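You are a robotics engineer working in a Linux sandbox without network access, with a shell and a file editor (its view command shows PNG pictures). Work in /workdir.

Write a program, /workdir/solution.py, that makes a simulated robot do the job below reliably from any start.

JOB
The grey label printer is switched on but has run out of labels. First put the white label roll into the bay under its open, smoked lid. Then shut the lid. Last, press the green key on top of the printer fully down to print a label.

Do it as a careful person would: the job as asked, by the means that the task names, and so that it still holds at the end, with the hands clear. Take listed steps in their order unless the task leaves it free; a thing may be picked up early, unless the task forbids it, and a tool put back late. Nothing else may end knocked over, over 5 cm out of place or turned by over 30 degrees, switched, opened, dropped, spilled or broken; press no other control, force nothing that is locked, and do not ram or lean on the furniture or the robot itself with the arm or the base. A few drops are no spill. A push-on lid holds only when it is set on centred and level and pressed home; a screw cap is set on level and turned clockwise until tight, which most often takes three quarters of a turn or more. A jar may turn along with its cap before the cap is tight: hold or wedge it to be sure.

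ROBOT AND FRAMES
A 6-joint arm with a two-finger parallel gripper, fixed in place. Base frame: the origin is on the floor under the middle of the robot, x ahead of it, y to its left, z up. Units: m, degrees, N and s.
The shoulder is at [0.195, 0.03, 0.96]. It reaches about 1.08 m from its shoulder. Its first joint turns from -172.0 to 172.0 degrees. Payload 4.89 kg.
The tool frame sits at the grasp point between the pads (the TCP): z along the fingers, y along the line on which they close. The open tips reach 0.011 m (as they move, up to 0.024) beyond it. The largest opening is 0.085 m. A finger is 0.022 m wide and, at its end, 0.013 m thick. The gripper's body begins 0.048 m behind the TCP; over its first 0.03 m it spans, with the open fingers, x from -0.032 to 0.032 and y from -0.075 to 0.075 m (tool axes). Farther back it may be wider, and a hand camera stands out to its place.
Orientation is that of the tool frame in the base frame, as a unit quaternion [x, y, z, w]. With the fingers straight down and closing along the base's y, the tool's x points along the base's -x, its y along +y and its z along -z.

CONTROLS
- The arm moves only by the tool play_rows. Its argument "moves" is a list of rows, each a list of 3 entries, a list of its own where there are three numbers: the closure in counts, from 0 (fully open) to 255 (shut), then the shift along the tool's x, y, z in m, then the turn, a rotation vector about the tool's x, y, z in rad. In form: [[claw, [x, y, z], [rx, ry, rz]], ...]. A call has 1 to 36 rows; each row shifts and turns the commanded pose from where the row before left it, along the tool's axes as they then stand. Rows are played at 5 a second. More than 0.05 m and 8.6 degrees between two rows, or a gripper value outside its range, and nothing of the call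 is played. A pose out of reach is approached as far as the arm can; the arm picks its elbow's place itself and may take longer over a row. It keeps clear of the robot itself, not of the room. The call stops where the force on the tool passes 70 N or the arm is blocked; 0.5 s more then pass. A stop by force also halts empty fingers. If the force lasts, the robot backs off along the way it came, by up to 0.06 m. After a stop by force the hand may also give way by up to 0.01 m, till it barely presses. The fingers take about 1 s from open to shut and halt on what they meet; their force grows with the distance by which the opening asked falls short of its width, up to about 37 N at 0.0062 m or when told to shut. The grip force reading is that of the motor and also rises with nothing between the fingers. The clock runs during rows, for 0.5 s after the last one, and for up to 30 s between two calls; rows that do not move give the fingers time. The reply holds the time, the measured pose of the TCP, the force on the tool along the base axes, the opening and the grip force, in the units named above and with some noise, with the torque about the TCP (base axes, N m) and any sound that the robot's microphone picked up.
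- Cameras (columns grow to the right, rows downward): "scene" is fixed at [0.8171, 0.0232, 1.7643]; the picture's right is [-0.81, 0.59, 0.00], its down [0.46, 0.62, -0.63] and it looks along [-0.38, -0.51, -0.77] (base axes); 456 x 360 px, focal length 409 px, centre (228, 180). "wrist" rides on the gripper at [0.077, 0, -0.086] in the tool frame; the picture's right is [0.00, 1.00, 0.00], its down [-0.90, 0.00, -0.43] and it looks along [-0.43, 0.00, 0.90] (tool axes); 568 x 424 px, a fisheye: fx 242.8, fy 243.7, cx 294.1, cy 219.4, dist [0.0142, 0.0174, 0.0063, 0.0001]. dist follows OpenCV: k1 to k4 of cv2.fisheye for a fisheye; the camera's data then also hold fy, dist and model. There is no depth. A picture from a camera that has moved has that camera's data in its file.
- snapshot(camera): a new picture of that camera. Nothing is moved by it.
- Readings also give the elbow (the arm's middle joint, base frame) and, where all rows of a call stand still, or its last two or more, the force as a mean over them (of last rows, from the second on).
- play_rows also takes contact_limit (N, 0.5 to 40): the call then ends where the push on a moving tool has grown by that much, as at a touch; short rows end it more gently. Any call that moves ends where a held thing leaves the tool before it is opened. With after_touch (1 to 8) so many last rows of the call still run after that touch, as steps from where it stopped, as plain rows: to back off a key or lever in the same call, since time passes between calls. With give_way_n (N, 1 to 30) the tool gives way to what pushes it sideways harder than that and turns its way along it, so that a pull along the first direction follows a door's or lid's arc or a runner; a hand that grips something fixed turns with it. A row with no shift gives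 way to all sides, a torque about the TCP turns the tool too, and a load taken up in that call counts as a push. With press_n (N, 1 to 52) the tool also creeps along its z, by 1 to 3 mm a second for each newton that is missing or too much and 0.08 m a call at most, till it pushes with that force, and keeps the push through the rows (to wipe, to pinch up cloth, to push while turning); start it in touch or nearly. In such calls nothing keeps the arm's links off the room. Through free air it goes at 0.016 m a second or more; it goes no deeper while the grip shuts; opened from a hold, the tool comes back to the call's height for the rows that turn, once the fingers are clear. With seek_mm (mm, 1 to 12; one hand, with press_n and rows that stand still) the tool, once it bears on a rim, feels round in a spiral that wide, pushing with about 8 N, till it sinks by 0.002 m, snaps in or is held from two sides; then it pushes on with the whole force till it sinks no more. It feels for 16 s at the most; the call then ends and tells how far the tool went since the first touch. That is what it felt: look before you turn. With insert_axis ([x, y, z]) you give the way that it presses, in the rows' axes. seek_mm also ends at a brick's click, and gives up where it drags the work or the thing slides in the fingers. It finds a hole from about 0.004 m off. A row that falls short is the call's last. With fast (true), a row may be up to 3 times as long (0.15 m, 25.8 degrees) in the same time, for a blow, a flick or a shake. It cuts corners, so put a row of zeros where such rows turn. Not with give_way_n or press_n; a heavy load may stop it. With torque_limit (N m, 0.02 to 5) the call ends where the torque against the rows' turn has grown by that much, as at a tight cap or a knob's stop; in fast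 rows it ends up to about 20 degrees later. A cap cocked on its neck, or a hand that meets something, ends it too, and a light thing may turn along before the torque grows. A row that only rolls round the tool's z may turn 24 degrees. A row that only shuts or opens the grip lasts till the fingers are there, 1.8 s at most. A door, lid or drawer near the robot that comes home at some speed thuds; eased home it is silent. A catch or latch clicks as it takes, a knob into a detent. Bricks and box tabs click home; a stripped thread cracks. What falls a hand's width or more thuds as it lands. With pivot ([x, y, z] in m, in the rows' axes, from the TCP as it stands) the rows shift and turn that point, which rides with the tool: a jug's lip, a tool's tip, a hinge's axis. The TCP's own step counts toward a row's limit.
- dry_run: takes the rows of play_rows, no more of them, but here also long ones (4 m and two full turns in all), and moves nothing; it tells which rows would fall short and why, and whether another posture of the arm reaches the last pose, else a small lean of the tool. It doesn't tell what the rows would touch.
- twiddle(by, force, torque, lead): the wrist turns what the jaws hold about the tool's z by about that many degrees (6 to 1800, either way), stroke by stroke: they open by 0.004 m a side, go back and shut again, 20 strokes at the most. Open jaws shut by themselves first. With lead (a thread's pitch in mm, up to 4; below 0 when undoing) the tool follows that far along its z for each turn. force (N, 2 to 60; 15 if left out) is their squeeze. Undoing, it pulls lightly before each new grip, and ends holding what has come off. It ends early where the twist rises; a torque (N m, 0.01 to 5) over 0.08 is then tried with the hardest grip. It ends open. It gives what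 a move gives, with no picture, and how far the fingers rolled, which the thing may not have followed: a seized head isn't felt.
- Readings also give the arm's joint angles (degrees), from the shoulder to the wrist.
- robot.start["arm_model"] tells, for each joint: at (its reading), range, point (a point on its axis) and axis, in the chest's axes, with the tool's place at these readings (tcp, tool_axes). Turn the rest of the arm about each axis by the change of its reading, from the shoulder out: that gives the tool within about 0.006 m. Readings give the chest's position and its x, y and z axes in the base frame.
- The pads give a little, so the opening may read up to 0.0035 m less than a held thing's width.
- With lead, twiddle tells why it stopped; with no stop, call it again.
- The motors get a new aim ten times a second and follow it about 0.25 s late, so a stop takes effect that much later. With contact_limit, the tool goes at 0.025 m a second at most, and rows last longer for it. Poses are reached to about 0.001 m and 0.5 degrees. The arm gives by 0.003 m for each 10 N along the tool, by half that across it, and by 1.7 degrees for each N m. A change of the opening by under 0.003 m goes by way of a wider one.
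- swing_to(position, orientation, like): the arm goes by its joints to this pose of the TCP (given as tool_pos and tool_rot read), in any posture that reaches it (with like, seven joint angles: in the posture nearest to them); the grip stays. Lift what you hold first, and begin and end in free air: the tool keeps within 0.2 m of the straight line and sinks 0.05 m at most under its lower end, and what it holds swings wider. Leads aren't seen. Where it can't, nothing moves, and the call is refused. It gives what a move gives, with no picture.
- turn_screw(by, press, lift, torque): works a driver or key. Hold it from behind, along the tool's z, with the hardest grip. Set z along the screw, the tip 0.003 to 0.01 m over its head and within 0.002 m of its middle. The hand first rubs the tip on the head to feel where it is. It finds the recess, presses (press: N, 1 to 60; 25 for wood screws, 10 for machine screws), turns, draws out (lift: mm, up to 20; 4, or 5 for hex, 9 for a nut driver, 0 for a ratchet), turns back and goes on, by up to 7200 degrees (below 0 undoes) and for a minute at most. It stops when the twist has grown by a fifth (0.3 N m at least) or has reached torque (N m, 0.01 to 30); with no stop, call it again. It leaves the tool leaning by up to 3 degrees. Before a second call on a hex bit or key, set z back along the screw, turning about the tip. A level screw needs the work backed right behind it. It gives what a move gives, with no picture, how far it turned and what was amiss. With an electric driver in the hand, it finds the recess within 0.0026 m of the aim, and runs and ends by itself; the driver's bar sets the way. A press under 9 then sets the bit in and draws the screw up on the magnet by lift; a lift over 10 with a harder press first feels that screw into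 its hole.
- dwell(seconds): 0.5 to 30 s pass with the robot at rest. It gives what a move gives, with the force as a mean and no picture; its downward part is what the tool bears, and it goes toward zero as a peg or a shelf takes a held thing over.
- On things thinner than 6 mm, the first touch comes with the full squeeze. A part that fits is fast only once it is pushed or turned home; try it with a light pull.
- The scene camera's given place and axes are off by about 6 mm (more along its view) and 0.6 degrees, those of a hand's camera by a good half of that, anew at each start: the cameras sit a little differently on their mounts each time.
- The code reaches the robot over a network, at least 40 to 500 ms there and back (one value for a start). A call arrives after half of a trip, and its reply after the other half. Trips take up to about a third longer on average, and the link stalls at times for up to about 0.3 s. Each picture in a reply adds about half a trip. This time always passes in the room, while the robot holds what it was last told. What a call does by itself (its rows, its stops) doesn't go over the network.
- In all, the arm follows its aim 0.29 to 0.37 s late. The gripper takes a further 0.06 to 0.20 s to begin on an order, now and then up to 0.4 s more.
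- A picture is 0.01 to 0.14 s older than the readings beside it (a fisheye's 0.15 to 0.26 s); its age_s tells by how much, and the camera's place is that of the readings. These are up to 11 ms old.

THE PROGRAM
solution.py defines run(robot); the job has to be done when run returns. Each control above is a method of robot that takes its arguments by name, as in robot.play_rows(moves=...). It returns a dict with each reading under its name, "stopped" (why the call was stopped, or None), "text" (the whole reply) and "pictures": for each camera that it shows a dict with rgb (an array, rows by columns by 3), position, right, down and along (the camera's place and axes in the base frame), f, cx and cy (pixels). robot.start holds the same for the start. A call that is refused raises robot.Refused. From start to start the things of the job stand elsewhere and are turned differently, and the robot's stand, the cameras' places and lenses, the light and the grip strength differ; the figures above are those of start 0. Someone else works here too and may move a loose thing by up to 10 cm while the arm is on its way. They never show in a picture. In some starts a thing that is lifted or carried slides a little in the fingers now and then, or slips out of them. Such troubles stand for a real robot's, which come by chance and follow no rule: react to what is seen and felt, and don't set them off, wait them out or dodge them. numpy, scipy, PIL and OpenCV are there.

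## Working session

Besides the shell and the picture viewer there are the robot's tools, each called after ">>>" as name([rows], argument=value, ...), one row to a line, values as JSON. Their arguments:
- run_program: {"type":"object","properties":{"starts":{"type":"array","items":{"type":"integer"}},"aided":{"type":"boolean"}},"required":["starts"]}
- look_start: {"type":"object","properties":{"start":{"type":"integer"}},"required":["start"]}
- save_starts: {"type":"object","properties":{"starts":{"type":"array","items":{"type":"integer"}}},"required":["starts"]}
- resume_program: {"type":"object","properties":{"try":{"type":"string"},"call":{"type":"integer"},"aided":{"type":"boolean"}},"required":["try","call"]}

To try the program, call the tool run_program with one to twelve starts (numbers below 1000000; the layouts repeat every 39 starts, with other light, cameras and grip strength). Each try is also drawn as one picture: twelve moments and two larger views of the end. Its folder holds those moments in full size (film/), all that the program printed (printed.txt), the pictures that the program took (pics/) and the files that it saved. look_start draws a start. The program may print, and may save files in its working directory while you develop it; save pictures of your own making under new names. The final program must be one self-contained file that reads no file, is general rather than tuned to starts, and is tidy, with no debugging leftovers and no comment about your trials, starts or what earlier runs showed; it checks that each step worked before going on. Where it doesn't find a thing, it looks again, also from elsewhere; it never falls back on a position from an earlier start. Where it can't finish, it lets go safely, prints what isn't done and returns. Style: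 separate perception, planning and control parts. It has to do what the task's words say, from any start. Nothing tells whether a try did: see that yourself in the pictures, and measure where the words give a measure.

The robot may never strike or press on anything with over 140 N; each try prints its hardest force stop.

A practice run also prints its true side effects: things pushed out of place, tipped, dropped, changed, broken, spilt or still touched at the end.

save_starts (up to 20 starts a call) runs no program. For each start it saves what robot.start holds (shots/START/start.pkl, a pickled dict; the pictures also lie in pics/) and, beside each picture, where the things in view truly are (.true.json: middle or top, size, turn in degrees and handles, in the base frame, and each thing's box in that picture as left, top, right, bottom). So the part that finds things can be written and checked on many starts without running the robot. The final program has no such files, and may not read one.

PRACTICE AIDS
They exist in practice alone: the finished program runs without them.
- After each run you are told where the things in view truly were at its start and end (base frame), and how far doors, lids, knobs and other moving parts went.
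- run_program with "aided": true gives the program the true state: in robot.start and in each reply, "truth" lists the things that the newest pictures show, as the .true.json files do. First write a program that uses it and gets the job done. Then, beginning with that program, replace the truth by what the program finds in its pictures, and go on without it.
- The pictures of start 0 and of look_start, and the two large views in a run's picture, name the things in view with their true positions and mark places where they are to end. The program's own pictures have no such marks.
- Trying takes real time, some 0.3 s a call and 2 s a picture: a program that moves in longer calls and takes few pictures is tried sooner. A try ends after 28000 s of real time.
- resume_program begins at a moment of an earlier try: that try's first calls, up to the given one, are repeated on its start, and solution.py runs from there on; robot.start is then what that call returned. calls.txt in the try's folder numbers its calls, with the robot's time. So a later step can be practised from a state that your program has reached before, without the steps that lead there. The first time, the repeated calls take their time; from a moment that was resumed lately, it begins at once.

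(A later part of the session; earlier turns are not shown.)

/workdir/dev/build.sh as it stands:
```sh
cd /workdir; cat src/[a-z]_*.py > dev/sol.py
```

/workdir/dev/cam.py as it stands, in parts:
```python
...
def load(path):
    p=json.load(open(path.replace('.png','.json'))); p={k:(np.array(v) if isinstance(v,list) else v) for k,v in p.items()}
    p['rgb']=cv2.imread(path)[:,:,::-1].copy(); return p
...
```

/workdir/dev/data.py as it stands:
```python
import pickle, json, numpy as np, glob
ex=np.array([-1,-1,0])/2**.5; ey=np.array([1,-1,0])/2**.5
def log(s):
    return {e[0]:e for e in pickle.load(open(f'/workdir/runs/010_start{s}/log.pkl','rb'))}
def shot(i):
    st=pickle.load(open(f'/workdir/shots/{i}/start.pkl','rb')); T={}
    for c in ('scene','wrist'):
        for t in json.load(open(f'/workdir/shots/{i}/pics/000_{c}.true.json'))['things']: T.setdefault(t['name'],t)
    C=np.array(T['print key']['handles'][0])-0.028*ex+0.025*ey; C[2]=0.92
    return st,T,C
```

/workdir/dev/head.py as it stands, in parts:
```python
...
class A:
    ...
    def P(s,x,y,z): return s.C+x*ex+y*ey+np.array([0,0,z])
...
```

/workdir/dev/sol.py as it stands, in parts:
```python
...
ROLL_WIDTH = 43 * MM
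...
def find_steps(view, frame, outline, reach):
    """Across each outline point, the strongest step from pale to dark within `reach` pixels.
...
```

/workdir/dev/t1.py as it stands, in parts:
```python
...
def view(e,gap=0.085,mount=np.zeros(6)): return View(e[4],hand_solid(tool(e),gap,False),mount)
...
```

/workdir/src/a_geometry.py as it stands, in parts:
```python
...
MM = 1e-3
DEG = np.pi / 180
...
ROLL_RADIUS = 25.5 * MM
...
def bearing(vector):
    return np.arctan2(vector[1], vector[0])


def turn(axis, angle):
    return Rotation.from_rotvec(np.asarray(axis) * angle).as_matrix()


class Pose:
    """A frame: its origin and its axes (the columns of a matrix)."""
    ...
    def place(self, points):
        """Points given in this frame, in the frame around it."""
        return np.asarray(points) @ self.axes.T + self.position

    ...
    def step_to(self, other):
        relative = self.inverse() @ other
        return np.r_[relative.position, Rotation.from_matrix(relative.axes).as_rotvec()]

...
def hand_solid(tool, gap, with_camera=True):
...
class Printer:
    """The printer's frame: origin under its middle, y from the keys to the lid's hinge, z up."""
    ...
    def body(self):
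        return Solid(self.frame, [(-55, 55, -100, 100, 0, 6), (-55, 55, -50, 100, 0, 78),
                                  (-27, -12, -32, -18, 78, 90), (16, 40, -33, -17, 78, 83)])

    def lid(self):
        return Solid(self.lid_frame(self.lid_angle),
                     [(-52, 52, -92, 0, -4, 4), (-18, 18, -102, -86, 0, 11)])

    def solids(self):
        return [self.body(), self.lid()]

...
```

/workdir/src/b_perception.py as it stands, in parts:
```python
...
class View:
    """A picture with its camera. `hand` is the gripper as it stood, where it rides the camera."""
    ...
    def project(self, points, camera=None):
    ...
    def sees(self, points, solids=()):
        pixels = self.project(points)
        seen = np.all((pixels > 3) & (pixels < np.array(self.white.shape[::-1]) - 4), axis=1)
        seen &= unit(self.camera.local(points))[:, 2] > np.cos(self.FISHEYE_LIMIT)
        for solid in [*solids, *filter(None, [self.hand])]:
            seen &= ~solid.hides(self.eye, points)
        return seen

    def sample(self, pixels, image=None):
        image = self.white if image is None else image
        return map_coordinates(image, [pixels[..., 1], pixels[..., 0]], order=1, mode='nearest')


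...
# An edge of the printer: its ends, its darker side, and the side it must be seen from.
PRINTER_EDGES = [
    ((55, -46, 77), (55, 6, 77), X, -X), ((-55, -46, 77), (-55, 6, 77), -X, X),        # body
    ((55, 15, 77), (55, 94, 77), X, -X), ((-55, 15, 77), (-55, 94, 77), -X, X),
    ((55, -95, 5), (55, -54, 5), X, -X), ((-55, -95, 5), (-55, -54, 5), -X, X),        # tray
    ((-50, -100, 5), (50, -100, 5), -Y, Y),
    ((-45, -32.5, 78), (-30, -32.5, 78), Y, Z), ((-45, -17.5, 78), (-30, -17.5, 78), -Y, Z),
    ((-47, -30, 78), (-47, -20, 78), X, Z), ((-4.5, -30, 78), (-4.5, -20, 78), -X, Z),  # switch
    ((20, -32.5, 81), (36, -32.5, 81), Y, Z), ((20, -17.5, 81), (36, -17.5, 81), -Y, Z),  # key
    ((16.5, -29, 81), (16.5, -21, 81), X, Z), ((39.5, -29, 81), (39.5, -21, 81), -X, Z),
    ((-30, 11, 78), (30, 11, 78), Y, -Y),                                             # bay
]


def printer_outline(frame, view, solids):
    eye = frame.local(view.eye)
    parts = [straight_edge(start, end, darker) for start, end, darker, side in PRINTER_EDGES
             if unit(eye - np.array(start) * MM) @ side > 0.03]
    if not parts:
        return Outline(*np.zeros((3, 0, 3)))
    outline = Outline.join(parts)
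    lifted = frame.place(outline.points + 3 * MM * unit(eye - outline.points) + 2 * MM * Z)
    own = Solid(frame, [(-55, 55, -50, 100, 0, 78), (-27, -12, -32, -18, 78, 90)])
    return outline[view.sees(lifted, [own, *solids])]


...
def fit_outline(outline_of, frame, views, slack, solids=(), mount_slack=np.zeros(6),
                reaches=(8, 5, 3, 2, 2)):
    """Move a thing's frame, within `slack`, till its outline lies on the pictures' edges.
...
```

```bash
cd /workdir; python - <<'E'
s=open('src/b_perception.py').read()
a=s.index('PRINTER_EDGES = ['); b=s.index('def printer_outline')
s=s[:a]+'''PRINTER_EDGES = [
    ((55, -46, 76), (55, 6, 76), X, -X), ((-55, -46, 76), (-55, 6, 76), -X, X),           # body
    ((55, 15, 76), (55, 94, 76), X, -X), ((-55, 15, 76), (-55, 94, 76), -X, X),
    ((55, -95, 9), (55, -54, 9), X, -X), ((-55, -95, 9), (-55, -54, 9), -X, X),           # tray
    ((-50, -100, 9), (50, -100, 9), -Y, Y),
    ((-45, -33, 78), (-30, -33, 78), Y, Z), ((-45, -17.4, 78), (-30, -17.4, 78), -Y, Z),  # switch
    ((-47.8, -30, 78), (-47.8, -20, 78), X, Z), ((-4, -30, 78), (-4, -20, 78), -X, Z),
    ((20, -33, 80), (36, -33, 80), Y, Z), ((20, -17, 80), (36, -17, 80), -Y, Z),          # key
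    ((16, -29, 80), (16, -21, 80), X, Z), ((40.2, -29, 80), (40.2, -21, 80), -X, Z),
    ((-30, 9.3, 76), (30, 9.3, 76), Y, -Y),                                               # bay
]

# The printer's top as patches, each painted over the last: x0, x1, y0, y1, paleness, weight.
PRINTER_PATCHES = [
    (-72, 72, -50, 100, 0.2, 0.5), (-55, 55, -50, 100, 1.0, 1.0), (-36, 36, 10, 100, 0.5, 0.3),
    (-48, -4, -33, -17, 0.2, 3.0), (-27, -12, -33, -17, 1.0, 1.0), (16, 40, -33, -17, 0.25, 3.0),
]


'''+s[b:]
s+='''

class Plan:
    """A picture laid flat on a level plane, over a square of the room."""

    STEP = 4 * MM

    def __init__(self, view, height, middle, half_size, solids=()):
        ticks = np.arange(-half_size, half_size, self.STEP)
        xs, ys = np.meshgrid(middle[0] + ticks, middle[1] + ticks)
        self.points = np.dstack([xs, ys, np.full_like(xs, height)])
        self.seen = view.sees(self.points.reshape(-1, 3), solids).reshape(xs.shape)
        self.white = view.sample(view.project(self.points)).astype(np.float32)

    def likeness(self, pattern, weight):
        """Normalised correlation with a pattern at every place, over what the camera saw."""
        def gather(image, kernel):
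            return cv2.filter2D(np.float32(image * self.seen), -1, np.float32(kernel * weight),
                                borderType=cv2.BORDER_CONSTANT)
        total = np.maximum(gather(1, 1), 1e-3)
        mean, pattern_mean = gather(self.white, 1) / total, gather(1, pattern) / total
        variance = np.maximum(gather(self.white ** 2, 1) / total - mean ** 2, 0) + 15 ** 2
        pattern_variance = np.maximum(gather(1, pattern ** 2) / total - pattern_mean ** 2, 0.02)
        covariance = gather(self.white, pattern) / total - mean * pattern_mean
        return covariance / np.sqrt(variance * pattern_variance) * np.sqrt(total / weight.sum())

    def peaks(self, score, count, least):
        tops = (score == cv2.dilate(score, np.ones((11, 11)))) & (score > least)
        return sorted(zip(*np.nonzero(tops)), key=lambda cell: -score[cell])[:count]

    @classmethod
    def stencil(cls, radius):
        ticks = np.arange(-int(radius / cls.STEP), int(radius / cls.STEP) + 1) * cls.STEP / MM
        return np.meshgrid(ticks, ticks)


def printer_candidates(view, level, middle, half_size, lid_shut=False):
    """Frames at which the picture looks like the printer's top, the likeliest first."""
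    plan = Plan(view, level + Printer.TOP, middle, half_size)
    xs, ys = Plan.stencil(0.125)
    yaws, scores = np.arange(0, 360, 10) * DEG, []
    for yaw in yaws:
        x, y = xs * np.cos(yaw) + ys * np.sin(yaw), ys * np.cos(yaw) - xs * np.sin(yaw)
        pattern, weight = np.zeros((2, *xs.shape))
        for x0, x1, y0, y1, paleness, share in PRINTER_PATCHES:
            inside = (x > x0) & (x < x1) & (y > y0) & (y < y1)
            pattern[inside], weight[inside] = paleness, share
        if lid_shut:
            pattern[y > 10] = 0.25
        scores.append(plan.likeness(pattern, weight))
    best = np.argmax(scores, axis=0)
    return [Pose(plan.points[cell] - Printer.TOP * Z, turn(Z, yaws[best[cell]]))
            for cell in plan.peaks(np.max(scores, axis=0), 3, 0.35)]


def roll_candidates(view, level, middle, half_size, solids):
    """Places where the picture shows a pale spot of the roll's size, the likeliest first."""
    plan = Plan(view, level + ROLL_RADIUS, middle, half_size, solids)
    radius = np.hypot(*Plan.stencil(0.055))
    core, ring = radius < 22, (radius > 38) & (radius < 55)
    score = plan.likeness(1.0 * core, core / core.sum() + ring / ring.sum())
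    pale = cv2.blur(plan.white * plan.seen, (7, 7))
    return [plan.points[cell] for cell in plan.peaks(score * pale / pale.max(), 6, 0.15)]
'''
open('src/b_perception.py','w').write(s)
s=open('src/a_geometry.py').read()
s=s.replace('(-55, 55, -100, 100, 0, 6)','(-55, 55, -100, 100, 0, 10)')
open('src/a_geometry.py','w').write(s)
E
sh dev/build.sh; cd dev; python t1.py | head -8
cat > t3.py <<'E'
from t1 import *
for i in range(39):
    st,T,C=shot(i); F=Pose(C,turn(Z,-135*DEG)); tl=Pose(st['tool_pos'],Rotation.from_quat(st['tool_rot']).as_matrix())
    line='%2d'%i
    for cam in ('scene','wrist'):
        t=time.time()
        v=View(st['pictures'][cam],hand_solid(tl,.085,cam=='scene'))
        cs=printer_candidates(v,.92,[.1,0],.9)
        line+=' || %s %.1fs'%(cam[0],time.time()-t)
        for c in cs:
            f=fit_outline(printer_outline,c,[v],[.01,.01,.002,0,0,.1],[Printer(c).lid()],reaches=(4,3,2,2)); d=F.step_to(f.frame)
            ok=np.linalg.norm(d[:2])<.03 and abs(d[5])<.2
            line+=' [%s%.2f n%d]'%('OK %.0f,%.0fdeg '%(np.linalg.norm(d[:2])*1e3,d[5]/DEG) if ok else '',f.support,f.count)
    print(line)
E
python t3.py
```

```text
0 err [-0.02 -0.69 -0.94] yaw 0.08 mount [4.7  2.81 0.25] [0.11 0.1  0.26] sup 1.00 746 0.5s
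3 err [ 0.26  0.09 -0.38] yaw -0.09 mount [3.88 2.92 3.46] [ 0.18 -0.22  0.06] sup 1.00 851 0.5s
7 err [-0.08 -0.31 -1.5 ] yaw -0.02 mount [-0.96  0.12  7.28] [-0.26  0.4   0.15] sup 0.99 872 0.5s
19 err [ 0.2  -1.11 -0.84] yaw -0.17 mount [ 1.86 -1.28 -4.55] [-0.55  0.03  0.27] sup 1.00 770 0.5s
20 err [ 0.85  0.23 -0.39] yaw 0.24 mount [-2.5   1.1   3.24] [-0.1   0.23 -0.11] sup 0.98 793 0.5s
29 err [ 1.07 -0.25 -1.07] yaw 0.04 mount [-1.44  0.31 -0.15] [0.19 0.35 0.73] sup 0.99 747 0.5s
34 err [ 0.32 -1.07  0.11] yaw 0.27 mount [-2.58 -0.66  5.7 ] [ 0.14 -0.    0.06] sup 0.99 839 0.5s
35 err [0.73 1.29 0.68] yaw 0.03 mount [-4.18  0.07  1.85] [-0.11  0.09 -0.03] sup 0.99 748 0.5s
 0 || s 5.8s [OK 17,1deg 1.00 n125] [0.56 n129] [OK 25,0deg 0.51 n125] || w 5.5s [0.26 n130] [0.15 n130] [0.83 n30]
 1 || s 5.7s [OK 5,-0deg 0.99 n130] [0.48 n128] [0.25 n121] || w 5.8s [OK 4,-0deg 0.95 n130] [0.53 n130] [0.10 n132]
 2 || s 6.0s [OK 11,0deg 1.00 n134] [0.28 n115] [0.50 n101] || w 6.1s [OK 4,0deg 0.98 n129] [0.44 n130] [0.64 n33]
 3 || s 5.9s [OK 6,-0deg 1.00 n125] [0.58 n129] [0.39 n122] || w 6.0s [OK 4,-0deg 1.00 n130] [0.00 n4] [0.24 n126]
 4 || s 5.8s [OK 13,-0deg 0.98 n119] [0.34 n130] [OK 24,5deg 0.28 n111] || w 6.2s [OK 1,-0deg 1.00 n130] [0.41 n130] [0.45 n73]
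 5 || s 6.4s [OK 7,0deg 1.00 n125] [0.59 n129] [0.38 n124] || w 6.3s [0.00 n0] [0.23 n96] [0.05 n102]
 6 || s 5.8s [OK 9,0deg 0.96 n136] [0.47 n70] [0.44 n192] || w 5.0s [OK 1,0deg 1.00 n181] [0.48 n190] [0.54 n85]
 7 || s 5.2s [OK 5,-1deg 1.00 n165] [0.33 n164] [0.38 n135] || w 6.0s [OK 4,0deg 0.95 n129] [0.28 n128] [0.27 n116]
 8 || s 5.0s [OK 3,0deg 1.00 n129] [0.44 n129] [0.48 n128] || w 5.1s [OK 10,-0deg 0.94 n127] [0.34 n70] [0.24 n72]
 9 || s 6.1s [OK 28,-1deg 0.98 n127] [0.43 n83] [0.43 n65] || w 5.5s [0.20 n125] [0.29 n78] [0.15 n75]
10 || s 5.5s [OK 8,1deg 0.94 n79] [0.00 n7] [0.00 n0] || w 5.4s [OK 3,0deg 0.98 n130] [0.44 n78] [0.10 n165]
11 || s 5.1s [OK 11,-0deg 0.97 n165] [0.23 n125] [0.36 n133] || w 4.9s [OK 4,0deg 1.00 n130] [0.41 n81] [0.32 n60]
12 || s 5.2s [OK 6,-0deg 0.95 n163] [0.38 n163] [0.26 n125] || w 5.1s [OK 4,0deg 1.00 n130] [0.00 n5] [0.28 n61]
13 || s 5.3s [OK 23,-0deg 0.99 n160] [0.32 n123] [0.41 n143] || w 5.4s [OK 4,0deg 1.00 n130] [0.47 n127] [0.40 n62]
14 || s 5.2s [OK 22,-0deg 0.94 n126] [0.36 n112] [0.30 n27] || w 5.2s [OK 15,-1deg 0.91 n128] [0.32 n73] [0.29 n70]
15 || s 5.3s [OK 5,0deg 1.00 n122] [0.29 n116] [0.00 n11] || w 5.2s [OK 2,-0deg 0.99 n184] [0.49 n191] [0.51 n98]
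16 || s 5.5s [OK 16,-0deg 0.98 n128] [0.52 n125] [0.29 n70] || w 5.2s [OK 4,-0deg 1.00 n99] [0.45 n114] [0.35 n17]
17 || s 5.8s [OK 12,0deg 1.00 n124] [0.26 n122] [0.40 n129] || w 5.2s [OK 4,0deg 0.90 n128] [0.00 n5] [0.45 n126]
18 || s 5.8s [OK 13,-1deg 0.98 n128] [0.53 n126] [0.32 n75] || w 4.9s [OK 10,0deg 0.95 n130] [0.43 n130] [0.54 n69]
19 || s 5.4s [OK 5,-1deg 0.97 n160] [0.57 n130] [0.00 n7] || w 5.0s [OK 4,1deg 1.00 n130] [0.00 n6] [0.00 n10]
20 || s 4.8s [OK 13,-0deg 0.97 n119] [0.27 n111] [0.25 n127] || w 5.3s [OK 3,-0deg 0.88 n130] [0.56 n73] [0.14 n165]
21 || s 5.2s [OK 14,0deg 0.99 n139] [0.29 n119] [0.25 n124] || w 5.2s [OK 2,-0deg 1.00 n130] [0.00 n5] [0.29 n59]
22 || s 5.4s [OK 18,-0deg 0.99 n130] [0.42 n192] [0.46 n130] || w 5.0s [OK 6,0deg 1.00 n129] [0.45 n129] [0.54 n67]
23 || s 5.1s [OK 16,1deg 0.99 n136] [0.45 n192] [0.43 n91] || w 5.9s [0.29 n45] [0.14 n125] [0.00 n73]
24 || s 5.9s [OK 12,-0deg 1.00 n136] [0.00 n11] [0.45 n192] || w 5.8s [OK 5,1deg 0.91 n130] [0.00 n5] [0.20 n130]
25 || s 5.9s [OK 1,0deg 1.00 n129] [0.50 n128] [0.24 n126] || w 5.6s [OK 3,0deg 1.00 n94] [0.36 n119] [0.18 n130]
26 || s 5.6s [OK 6,0deg 0.99 n142] [0.36 n138] [0.26 n125] || w 4.5s [OK 6,1deg 0.99 n130] [0.00 n8] [0.38 n130]
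27 || s 5.4s [OK 12,-0deg 0.97 n143] [0.32 n123] [0.38 n130] || w 5.8s [OK 7,-1deg 0.98 n130] [0.00 n6] [0.31 n65]
28 || s 5.7s [OK 12,-1deg 0.97 n126] [0.29 n123] [0.48 n126] || w 5.9s [OK 12,0deg 1.00 n130] [0.00 n10] [0.40 n130]
29 || s 6.1s [OK 13,-0deg 1.00 n129] [OK 27,0deg 0.44 n129] [0.22 n126] || w 5.9s [OK 8,-0deg 0.91 n129] [0.48 n71] [0.00 n6]
30 || s 5.6s [OK 10,1deg 1.00 n128] [0.52 n126] [0.32 n72] || w 5.7s [OK 5,0deg 1.00 n113] [0.56 n126] [0.32 n19]
31 || s 5.6s [OK 6,0deg 1.00 n116] [0.00 n8] [0.19 n80] || w 5.6s [OK 6,0deg 0.95 n130] [0.00 n0] [0.15 n140]
32 || s 5.6s [OK 7,-0deg 0.99 n121] [0.25 n118] [0.32 n130] || w 6.1s [OK 6,1deg 0.98 n130] [0.00 n6] [0.29 n58]
33 || s 6.0s [OK 9,-0deg 0.97 n125] [0.56 n129] [0.44 n116] || w 6.3s [OK 2,-0deg 0.99 n100] [0.22 n129] [0.15 n120]
34 || s 6.1s [OK 5,1deg 0.98 n142] [0.40 n139] [0.25 n126] || w 6.3s [OK 1,0deg 1.00 n130] [0.50 n130] [0.39 n75]
35 || s 5.5s [0.42 n80] [OK 21,-0deg 0.85 n113] [0.53 n105] || w 5.7s [OK 2,-0deg 1.00 n128] [0.52 n126] [0.30 n64]
36 || s 6.2s [OK 1,0deg 1.00 n126] [0.37 n113] [0.54 n128] || w 5.9s [0.16 n73] [0.20 n96]
37 || s 5.8s [OK 6,0deg 1.00 n141] [OK 29,1deg 0.38 n139] [0.24 n126] || w 6.0s [OK 4,1deg 1.00 n36] [0.21 n113] [0.15 n130]
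38 || s 5.8s [OK 5,0deg 1.00 n130] [0.49 n129] [0.41 n127] || w 5.5s [0.00 n0] [0.16 n83]
```

```bash
cd /workdir; cat >> src/b_perception.py <<'E'


def stands_upright(roll):
    return abs(roll.axes[2, 0]) > np.cos(45 * DEG)


def resting_roll(place, level, yaw=None):
    """The roll at rest on a level: lying with its axis at `yaw`, or else standing on an end."""
    if yaw is None:
        return Pose([*place[:2], level + ROLL_WIDTH / 2], turn(Y, -90 * DEG))
    return Pose([*place[:2], level + ROLL_RADIUS], turn(Z, yaw))


def fit_resting_roll(roll, views, solids, height_slack=1 * MM, reaches=(6, 4, 3, 2, 2)):
    if stands_upright(roll):
        slack = [height_slack, 0.02, 0.02, 0, 0, 0]
    else:
        slack = [0.02, 0.02, height_slack, 0, 0, 0.5]
    return fit_outline(roll_outline, roll, views, slack, solids, reaches=reaches)


def fit_roll_near(place, level, views, solids):
    """The best fit of the roll around a place, however it rests there."""
    pixel = np.linalg.norm(place - views[0].eye) / views[0].picture['f']
    reaches = np.maximum(np.array([10, 7, 4, 2, 1]) * MM / pixel, 2)
    fits = [fit_resting_roll(resting_roll(place, level, yaw), views, solids, reaches=reaches)
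            for yaw in (None, *np.arange(0, 180, 30) * DEG)]
    return max(fits, key=lambda fit: fit.support * min(fit.count, 50))
E
sh dev/build.sh; cd dev
cat > t4.py <<'E'
from t1 import *
def rollerr(f,T):
    r=T['label roll']; d=(f.frame.position-r['centre'])*1000
    a=(np.degrees(bearing(f.frame.axes[:,0]))-r['yaw']+90)%180-90
    return d,(None if stands_upright(f.frame) else a)
if __name__=='__main__':
 for i in range(39):
    st,T,C=shot(i); F=Pose(C,turn(Z,-135*DEG)); tl=Pose(st['tool_pos'],Rotation.from_quat(st['tool_rot']).as_matrix())
    line='%2d'%i
    for cam in ('scene',):
        t=time.time()
        v=View(st['pictures'][cam],hand_solid(tl,.085,cam=='scene'))
        F=fit_outline(printer_outline,F,[v],[.02,.02,.002,0,0,.1],[Printer(F).lid()],reaches=(8,6,4,3,2,2)).frame
        so=Printer(F).solids()
        cs=roll_candidates(v,.92,[.1,0],.9,so)
        for c in cs:
            f=fit_roll_near(c,.92,[v],so); d,a=rollerr(f,T)
            ok=np.linalg.norm(d[:2])<35
            line+=' [%s%.2f n%d]'%('OK %.0f,%s '%(np.linalg.norm(d[:2]),'up' if a is None else '%.0fdeg'%a) if ok else '',f.support,f.count)
    print(line,'%.1fs'%(time.time()-t))
E
python t4.py
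```

```text
 0 [OK 12,88deg 0.83 n84] [0.85 n84] [0.58 n62] [0.43 n84] [1.00 n19] [0.50 n84] 2.4s
 1 [OK 10,1deg 0.89 n84] [0.65 n84] [0.56 n84] [0.54 n71] [0.36 n84] [0.42 n84] 2.7s
 2 [OK 17,-87deg 0.46 n84] [0.37 n84] [0.45 n84] [0.85 n39] [1.00 n27] [0.36 n84] 2.7s
 3 [OK 5,-0deg 1.00 n77] [0.71 n84] [0.66 n80] [0.67 n46] [0.96 n46] [0.70 n47] 2.8s
 4 [OK 13,1deg 1.00 n84] [0.56 n84] [0.74 n58] [0.50 n70] [0.57 n84] [0.46 n84] 2.5s
 5 [OK 5,-0deg 1.00 n84] [0.63 n84] [0.61 n84] [0.93 n45] [0.46 n56] [1.00 n44] 2.6s
 6 [OK 8,-0deg 1.00 n84] [0.61 n84] [0.57 n84] [0.51 n84] [0.49 n84] [0.44 n84] 2.8s
 7 [OK 3,-1deg 0.98 n84] [0.85 n84] [1.00 n27] [0.52 n84] [0.98 n43] [0.46 n56] 2.6s
 8 [OK 2,-0deg 1.00 n84] [0.54 n84] [0.58 n84] [0.35 n84] [1.00 n34] [0.55 n84] 2.6s
 9 [OK 21,-1deg 1.00 n84] [0.69 n84] [0.60 n84] [0.57 n84] [1.00 n16] [0.62 n84] 2.4s
10 [0.39 n84] [OK 13,-0deg 1.00 n84] [0.55 n84] [0.54 n84] [0.74 n72] [0.60 n57] 2.7s
11 [OK 17,-85deg 0.74 n84] [0.49 n84] [0.95 n43] [0.36 n84] [1.00 n28] [0.63 n38] 2.6s
12 [OK 12,-2deg 0.89 n84] [0.61 n51] [0.74 n39] [0.93 n44] [0.63 n84] [1.00 n27] 2.7s
13 [OK 25,3deg 1.00 n84] [0.42 n84] [0.62 n84] [0.61 n84] [0.52 n84] [0.64 n84] 2.7s
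14 [OK 20,up 0.70 n84] [0.61 n84] [0.63 n84] [0.58 n84] [0.73 n84] [1.00 n24] 2.9s
15 [OK 5,1deg 1.00 n84] [0.50 n84] [0.42 n66] [0.48 n84] [0.40 n84] [0.29 n84] 2.6s
16 [OK 15,1deg 1.00 n84] [0.67 n84] [0.55 n53] [0.54 n84] [0.48 n84] [0.61 n84] 2.8s
17 [OK 13,-0deg 1.00 n84] [0.65 n60] [0.42 n84] [1.00 n31] [0.35 n84] [0.49 n84] 2.6s
18 [OK 6,-0deg 1.00 n84] [0.76 n84] [0.58 n84] [1.00 n14] [0.48 n84] [0.56 n84] 2.8s
19 [OK 3,81deg 0.70 n84] [0.64 n84] [0.61 n67] [1.00 n29] [1.00 n35] [0.43 n84] 2.3s
20 [OK 21,up 0.65 n84] [0.44 n84] [0.46 n84] [0.57 n84] [0.35 n84] [0.42 n84] 2.2s
21 [OK 16,-1deg 0.79 n84] [0.36 n84] [0.48 n84] [1.00 n31] [0.36 n84] [0.40 n84] 2.5s
22 [OK 14,-2deg 0.98 n84] [0.61 n84] [0.61 n57] [0.47 n59] [0.86 n84] [0.45 n84] 2.6s
23 [OK 12,0deg 1.00 n84] [0.64 n84] [0.50 n84] [0.49 n84] [1.00 n25] [1.00 n29] 2.5s
24 [OK 11,-0deg 1.00 n84] [0.70 n84] [0.68 n84] [0.69 n84] [1.00 n26] [0.56 n50] 2.9s
25 [OK 1,-0deg 1.00 n59] [0.60 n84] [0.56 n84] [0.62 n84] [1.00 n28] [1.00 n44] 2.5s
26 [OK 13,-0deg 0.94 n84] [0.51 n82] [0.54 n84] [1.00 n31] [1.00 n19] [0.45 n84] 2.5s
27 [OK 15,9deg 0.73 n51] [0.70 n84] [0.43 n84] [0.51 n84] [0.60 n84] [0.56 n84] 2.4s
28 [OK 15,-3deg 0.98 n57] [0.44 n84] [0.68 n84] [0.60 n84] [0.58 n84] [0.43 n84] 2.5s
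29 [0.55 n84] [1.00 n31] [0.42 n57] [0.33 n84] [OK 16,2deg 0.93 n55] [1.00 n17] 2.3s
30 [OK 6,1deg 1.00 n84] [0.60 n84] [0.00 n9] [0.52 n84] [0.54 n84] [0.50 n34] 2.4s
31 [OK 3,-0deg 1.00 n84] [0.45 n84] [0.81 n43] [0.88 n48] [0.41 n76] [0.43 n83] 2.4s
32 [OK 12,1deg 1.00 n84] [0.38 n84] [0.67 n51] [0.42 n79] [0.37 n84] [0.45 n51] 2.3s
33 [OK 10,-0deg 1.00 n84] [0.64 n84] [0.60 n40] [0.62 n84] [1.00 n22] [0.33 n84] 2.4s
34 [OK 8,2deg 0.88 n84] [0.62 n47] [0.55 n84] [0.96 n26] [0.84 n45] [0.48 n84] 2.4s
35 [OK 23,-1deg 0.87 n84] [0.40 n84] [0.40 n84] [0.37 n84] [0.35 n51] [0.29 n84] 2.7s
36 [OK 3,-1deg 1.00 n84] [0.68 n84] [0.61 n84] [0.72 n65] [1.00 n15] [1.00 n26] 2.4s
37 [OK 11,up 0.93 n84] [1.00 n35] [0.51 n84] [0.86 n44] [0.32 n84] [0.36 n84] 2.4s
38 [OK 6,-0deg 1.00 n84] [0.75 n84] [0.54 n84] [1.00 n31] [1.00 n36] [0.42 n57] 2.3s
```

```bash
cd /workdir/dev; cat > t5.py <<'E'
from t4 import *
for s in (0,3,7,19,20,29,34,35):
    L,F,V,f=cal(s); P=Printer(f.frame); so=P.solids(); level=f.frame.position[2]
    for e in pickle.load(open(f'/workdir/runs/010_start{s}/log.pkl','rb')):
        tag=e[0]
        if tag not in('cal0','cal1','cal2','cal3','roll_hi','roll_lo','roll_at'): continue
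        T={t['name']:t for t in e[5]}
        v=view(e,.062 if tag in('roll_lo','roll_at') else .085,f.mount); line='%2d %-8s'%(s,tag); t=time.time()
        if 'label roll' not in T: T['label roll']=dict(centre=[0,0,0],yaw=0); line+=' (not listed)'
        for c in roll_candidates(v,level,v.eye,.55,so)[:4]:
            g=fit_roll_near(c,level,[v],so); d,a=rollerr(g,T)
            ok=np.linalg.norm(d[:2])<35
            line+=' [%s%.2f n%d]'%('OK %s,%s '%(np.round(d,1),'up' if a is None else '%.1fdeg'%a) if ok else '',g.support,g.count)
        print(line)
E
python t5.py
```

```text
 0 cal0     [OK [ 0.1  2.6 -0.4],1.3deg 1.00 n84] [0.79 n84] [0.65 n84] [0.91 n35]
 0 cal1     [0.74 n84] [0.63 n84] [0.49 n84] [0.55 n84]
 0 cal2     [OK [-1.   1.2 -0.5],1.2deg 1.00 n84] [0.49 n84] [0.97 n30] [1.00 n25]
 0 cal3     [OK [24.5 17.2 -0.6],32.0deg 0.39 n62] [0.58 n84] [0.62 n37] [0.43 n65]
 0 roll_hi  [OK [-1.6  1.5 -0.4],0.1deg 1.00 n82] [0.82 n38] [0.54 n84] [0.44 n84]
 0 roll_lo  [OK [-1.   0.5 -0.1],0.2deg 1.00 n80] [0.76 n34] [0.22 n60] [0.29 n84]
 0 roll_at  [OK [-1.1  0.7  0.3],0.3deg 1.00 n72] [0.36 n50] [0.33 n60] [0.00 n66]
 3 cal0     [OK [0.9 0.1 0. ],-3.3deg 0.69 n84] [0.70 n84] [0.91 n34] [0.57 n84]
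 3 cal1     [0.76 n84] [0.80 n40] [0.31 n84] [0.26 n84]
 3 cal2     [OK [ 1.4 -0.5  0. ],-7.6deg 0.58 n84] [0.46 n84] [0.50 n84] [0.38 n63]
 3 cal3     [OK [ 1.1 -0.4  0. ],-5.7deg 0.49 n84] [0.56 n39] [0.55 n84] [0.91 n32]
 3 roll_hi  [OK [-0.3 -0.2  0.2],-0.4deg 1.00 n82] [0.97 n34] [0.25 n84] [0.76 n41]
 3 roll_lo  [OK [-0.4 -0.3  0.6],-0.3deg 1.00 n80] [0.47 n51] [0.26 n84] [0.25 n72]
 3 roll_at  [OK [-0.1  0.1  1.1],-0.4deg 0.91 n78] [0.14 n50] [0.75 n28] [0.25 n84]
 7 cal0     [OK [-1.1  0.5 -0.9],-83.9deg 0.73 n62] [0.71 n84] [0.63 n84] [0.94 n33]
 7 cal1     [OK [-0.7  1.3 -1. ],-0.2deg 1.00 n84] [0.70 n84] [0.38 n84] [0.33 n84]
 7 cal2     [OK [-7.   3.5 -1.3],-88.9deg 0.56 n84] [0.42 n84] [0.50 n84] [0.97 n31]
 7 cal3     [0.63 n84] [0.39 n77] [0.55 n40] [0.81 n32]
 7 roll_hi  [OK [-0.3  0.9 -0.9],-0.0deg 1.00 n82] [0.45 n71] [1.00 n24] [0.51 n82]
 7 roll_lo  [OK [-0.8  1.2 -0.7],-0.4deg 1.00 n80] [1.00 n16] [0.40 n65] [0.45 n55]
 7 roll_at  [OK [-0.5  0.3 -0.7],0.2deg 1.00 n61] [0.43 n37] [0.50 n50] [0.20 n83]
 7 roll_hi  [OK [-0.7  0.2 -2. ],-0.0deg 1.00 n82] [0.37 n84] [0.37 n70] [0.50 n62]
 7 roll_lo  [OK [-0.2  0.1 -1.5],0.1deg 0.99 n80] [0.64 n42] [1.00 n18] [0.25 n68]
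 7 roll_at  [OK [-0.4 -0.1 -0.6],-0.4deg 0.80 n64] [0.40 n58] [1.00 n18] [0.39 n74]
19 cal0     [OK [-1.1  0.2 -0.3],-0.8deg 1.00 n62] [0.74 n84] [0.61 n84] [0.94 n34]
19 cal1     [OK [-1.6 -0.  -0.3],-0.4deg 1.00 n84] [0.73 n84] [0.63 n84] [0.98 n43]
19 cal2     [0.46 n84] [0.35 n84] [0.60 n84] [0.97 n30]
19 cal3     [0.60 n84] [0.36 n84] [0.55 n40] [0.88 n33]
19 roll_hi  [OK [-1.2  0.5 -0.3],-1.6deg 0.95 n84] [0.64 n84] [0.56 n84] [0.50 n74]
19 roll_lo  [OK [-1.5  0.5  0.1],-0.5deg 1.00 n77] [0.31 n72] [0.31 n84] [0.44 n34]
19 roll_at  [OK [-1.4  0.7  0.5],-0.3deg 0.99 n70] [0.16 n62] [0.39 n51] [0.02 n49]
20 cal0     [0.71 n84] [OK [-1.5  1.2  0.1],-0.9deg 0.69 n84] [0.49 n84] [0.62 n84]
20 cal1     [0.65 n84] [0.71 n84] [0.96 n23] [0.55 n84]
20 cal2     [OK [-3.9  5.3 -4.1],up 0.35 n84] [0.44 n84] [0.39 n84] [0.97 n31]
20 cal3     [0.57 n84] [0.40 n73] [0.84 n31] [0.38 n84]
20 roll_hi  [OK [-1.   0.   0.2],-0.9deg 0.88 n82] [0.59 n54] [0.49 n84] [1.00 n23]
20 roll_lo  [OK [-1.1 -0.6  0.6],-0.7deg 0.78 n80] [0.29 n55] [0.49 n47] [0.39 n84]
20 roll_at  [OK [-1.7 -0.8  1.5],-0.7deg 0.71 n78] [0.32 n84] [0.49 n45] [0.36 n67]
29 cal0     [OK [-0.6 -1.1 -0.5],-0.2deg 0.98 n60] [0.69 n84] [0.57 n84] [0.94 n34]
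29 cal1     [OK [-0.5 -1.1 -0.4],-0.5deg 1.00 n84] [0.71 n84] [0.56 n84] [0.91 n43]
29 cal2     [0.45 n84] [0.49 n84] [0.27 n84] [0.94 n31]
29 cal3     [0.58 n84] [0.33 n84] [0.88 n32] [0.55 n40]
29 roll_hi  [OK [-1.1 -0.9 -0.5],-0.3deg 1.00 n84] [0.61 n84] [0.27 n82] [0.40 n84]
29 roll_lo  [OK [-1.  -0.6 -0. ],-0.6deg 1.00 n84] [0.35 n84] [0.23 n84] [0.50 n84]
29 roll_at  [OK [-0.7 -1.3 -0. ],-0.6deg 1.00 n84] [0.26 n84] [0.36 n84] [0.57 n56]
34 cal0     [OK [-1.7  0.6  0.5],2.3deg 0.79 n84] [0.77 n84] [0.67 n84] [0.94 n32]
34 cal1     [0.63 n84] [0.55 n84] [0.32 n84] [0.29 n84]
34 cal2     [OK [-1.8  0.2  0.6],0.3deg 0.82 n84] [0.45 n84] [0.50 n84] [0.96 n27]
34 cal3     [OK [-4.7  8.8  0.2],-89.7deg 0.42 n84] [0.58 n84] [0.36 n75] [0.90 n31]
34 roll_hi  [OK [-1.1  0.4  0.6],0.7deg 0.99 n82] [0.62 n84] [0.54 n41] [0.65 n37]
34 roll_lo  [OK [-1.   0.4  0.9],0.8deg 0.96 n78] [1.00 n26] [0.35 n84] [0.25 n84]
34 roll_at  [OK [-1.3  0.4  1.3],0.9deg 0.80 n76] [0.83 n23] [0.29 n66] [0.27 n70]
35 cal0     [OK [ 0.5 -0.6  1.2],0.6deg 0.76 n84] [0.70 n84] [0.62 n84] [0.94 n34]
35 cal1     [0.64 n84] [0.48 n84] [0.38 n84] [0.24 n84]
35 cal2     [OK [ 0.2 -1.2  1.2],-1.1deg 0.74 n84] [0.46 n84] [0.55 n84] [0.97 n31]
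35 cal3     [0.55 n84] [0.30 n84] [0.90 n31] [0.56 n39]
35 roll_hi  [OK [ 0.4 -1.4  1.2],0.5deg 1.00 n82] [0.35 n84] [0.90 n39] [0.44 n84]
35 roll_lo  [OK [ 0.1 -1.1  1.6],0.3deg 0.90 n80] [0.00 n10] [0.27 n84] [0.26 n84]
35 roll_at  [OK [-0.1 -1.1  2. ],0.4deg 0.71 n76] [0.36 n84] [0.40 n52] [0.28 n78]
```

```bash
cd /workdir/dev; cat > viz.py <<'E'
import cv2, numpy as np
from sol import *
def crop(v,frame,outline_of,so,half=None,size=320,label=''):
    o=outline_of(frame,v,so); px=v.project(frame.place(o.points)); c=v.project(frame.position)
    if half is None: half=max(15,np.abs(px-c).max()*1.4) if len(px) else 40
    k=size/2/half; M=np.array([[k,0,size/2-k*c[0]],[0,k,size/2-k*c[1]]])
    im=cv2.warpAffine(v.rgb.astype(np.uint8),M,(size,size),flags=cv2.INTER_CUBIC)
    if len(px):
        fo,ac,ct=find_steps(v,frame,o,2)
        for p,q,cc in zip(px,fo,ct):
            cv2.circle(im,tuple(int(x) for x in M@np.r_[p,1]),1,(255,0,0),-1); cv2.circle(im,tuple(int(x) for x in M@np.r_[q,1]),1,(0,255,0) if cc>.12 else (0,0,255),-1)
    cv2.putText(im,label,(2,12),0,.45,(255,255,0),1)
    return im
def sheet(ims,cols,out='/workdir/dev/t.png'):
    while len(ims)%cols: ims.append(ims[0]*0)
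    cv2.imwrite(out,np.vstack([np.hstack(ims[r:r+cols]) for r in range(0,len(ims),cols)])[:,:,::-1])
E
cat > t6.py <<'E'
from t4 import *; from viz import *
ims=[]
for s,tags in ((3,('cal0','cal2','cal3')),(7,('cal0','cal2','roll_at')),(20,('cal0','cal2','roll_hi','roll_lo','roll_at')),(34,('cal0','cal3','roll_at')),(35,('cal0','roll_at'))):
    L,F,V,f=cal(s); so=Printer(f.frame).solids()
    for tag in tags:
        e=L[tag]; r={t['name']:t for t in e[5]}['label roll']; v=view(e,.062 if tag in('roll_lo','roll_at') else .085,f.mount)
        fr=Pose(r['centre'],turn(Z,r['yaw']*DEG)); g=fit_resting_roll(fr,[v],so)
        ims.append(crop(v,g.frame,roll_outline,so,label='%d %s %.2f'%(s,tag,g.support)))
sheet(ims,4)
E
python t6.py
```

```text
(no output)
```

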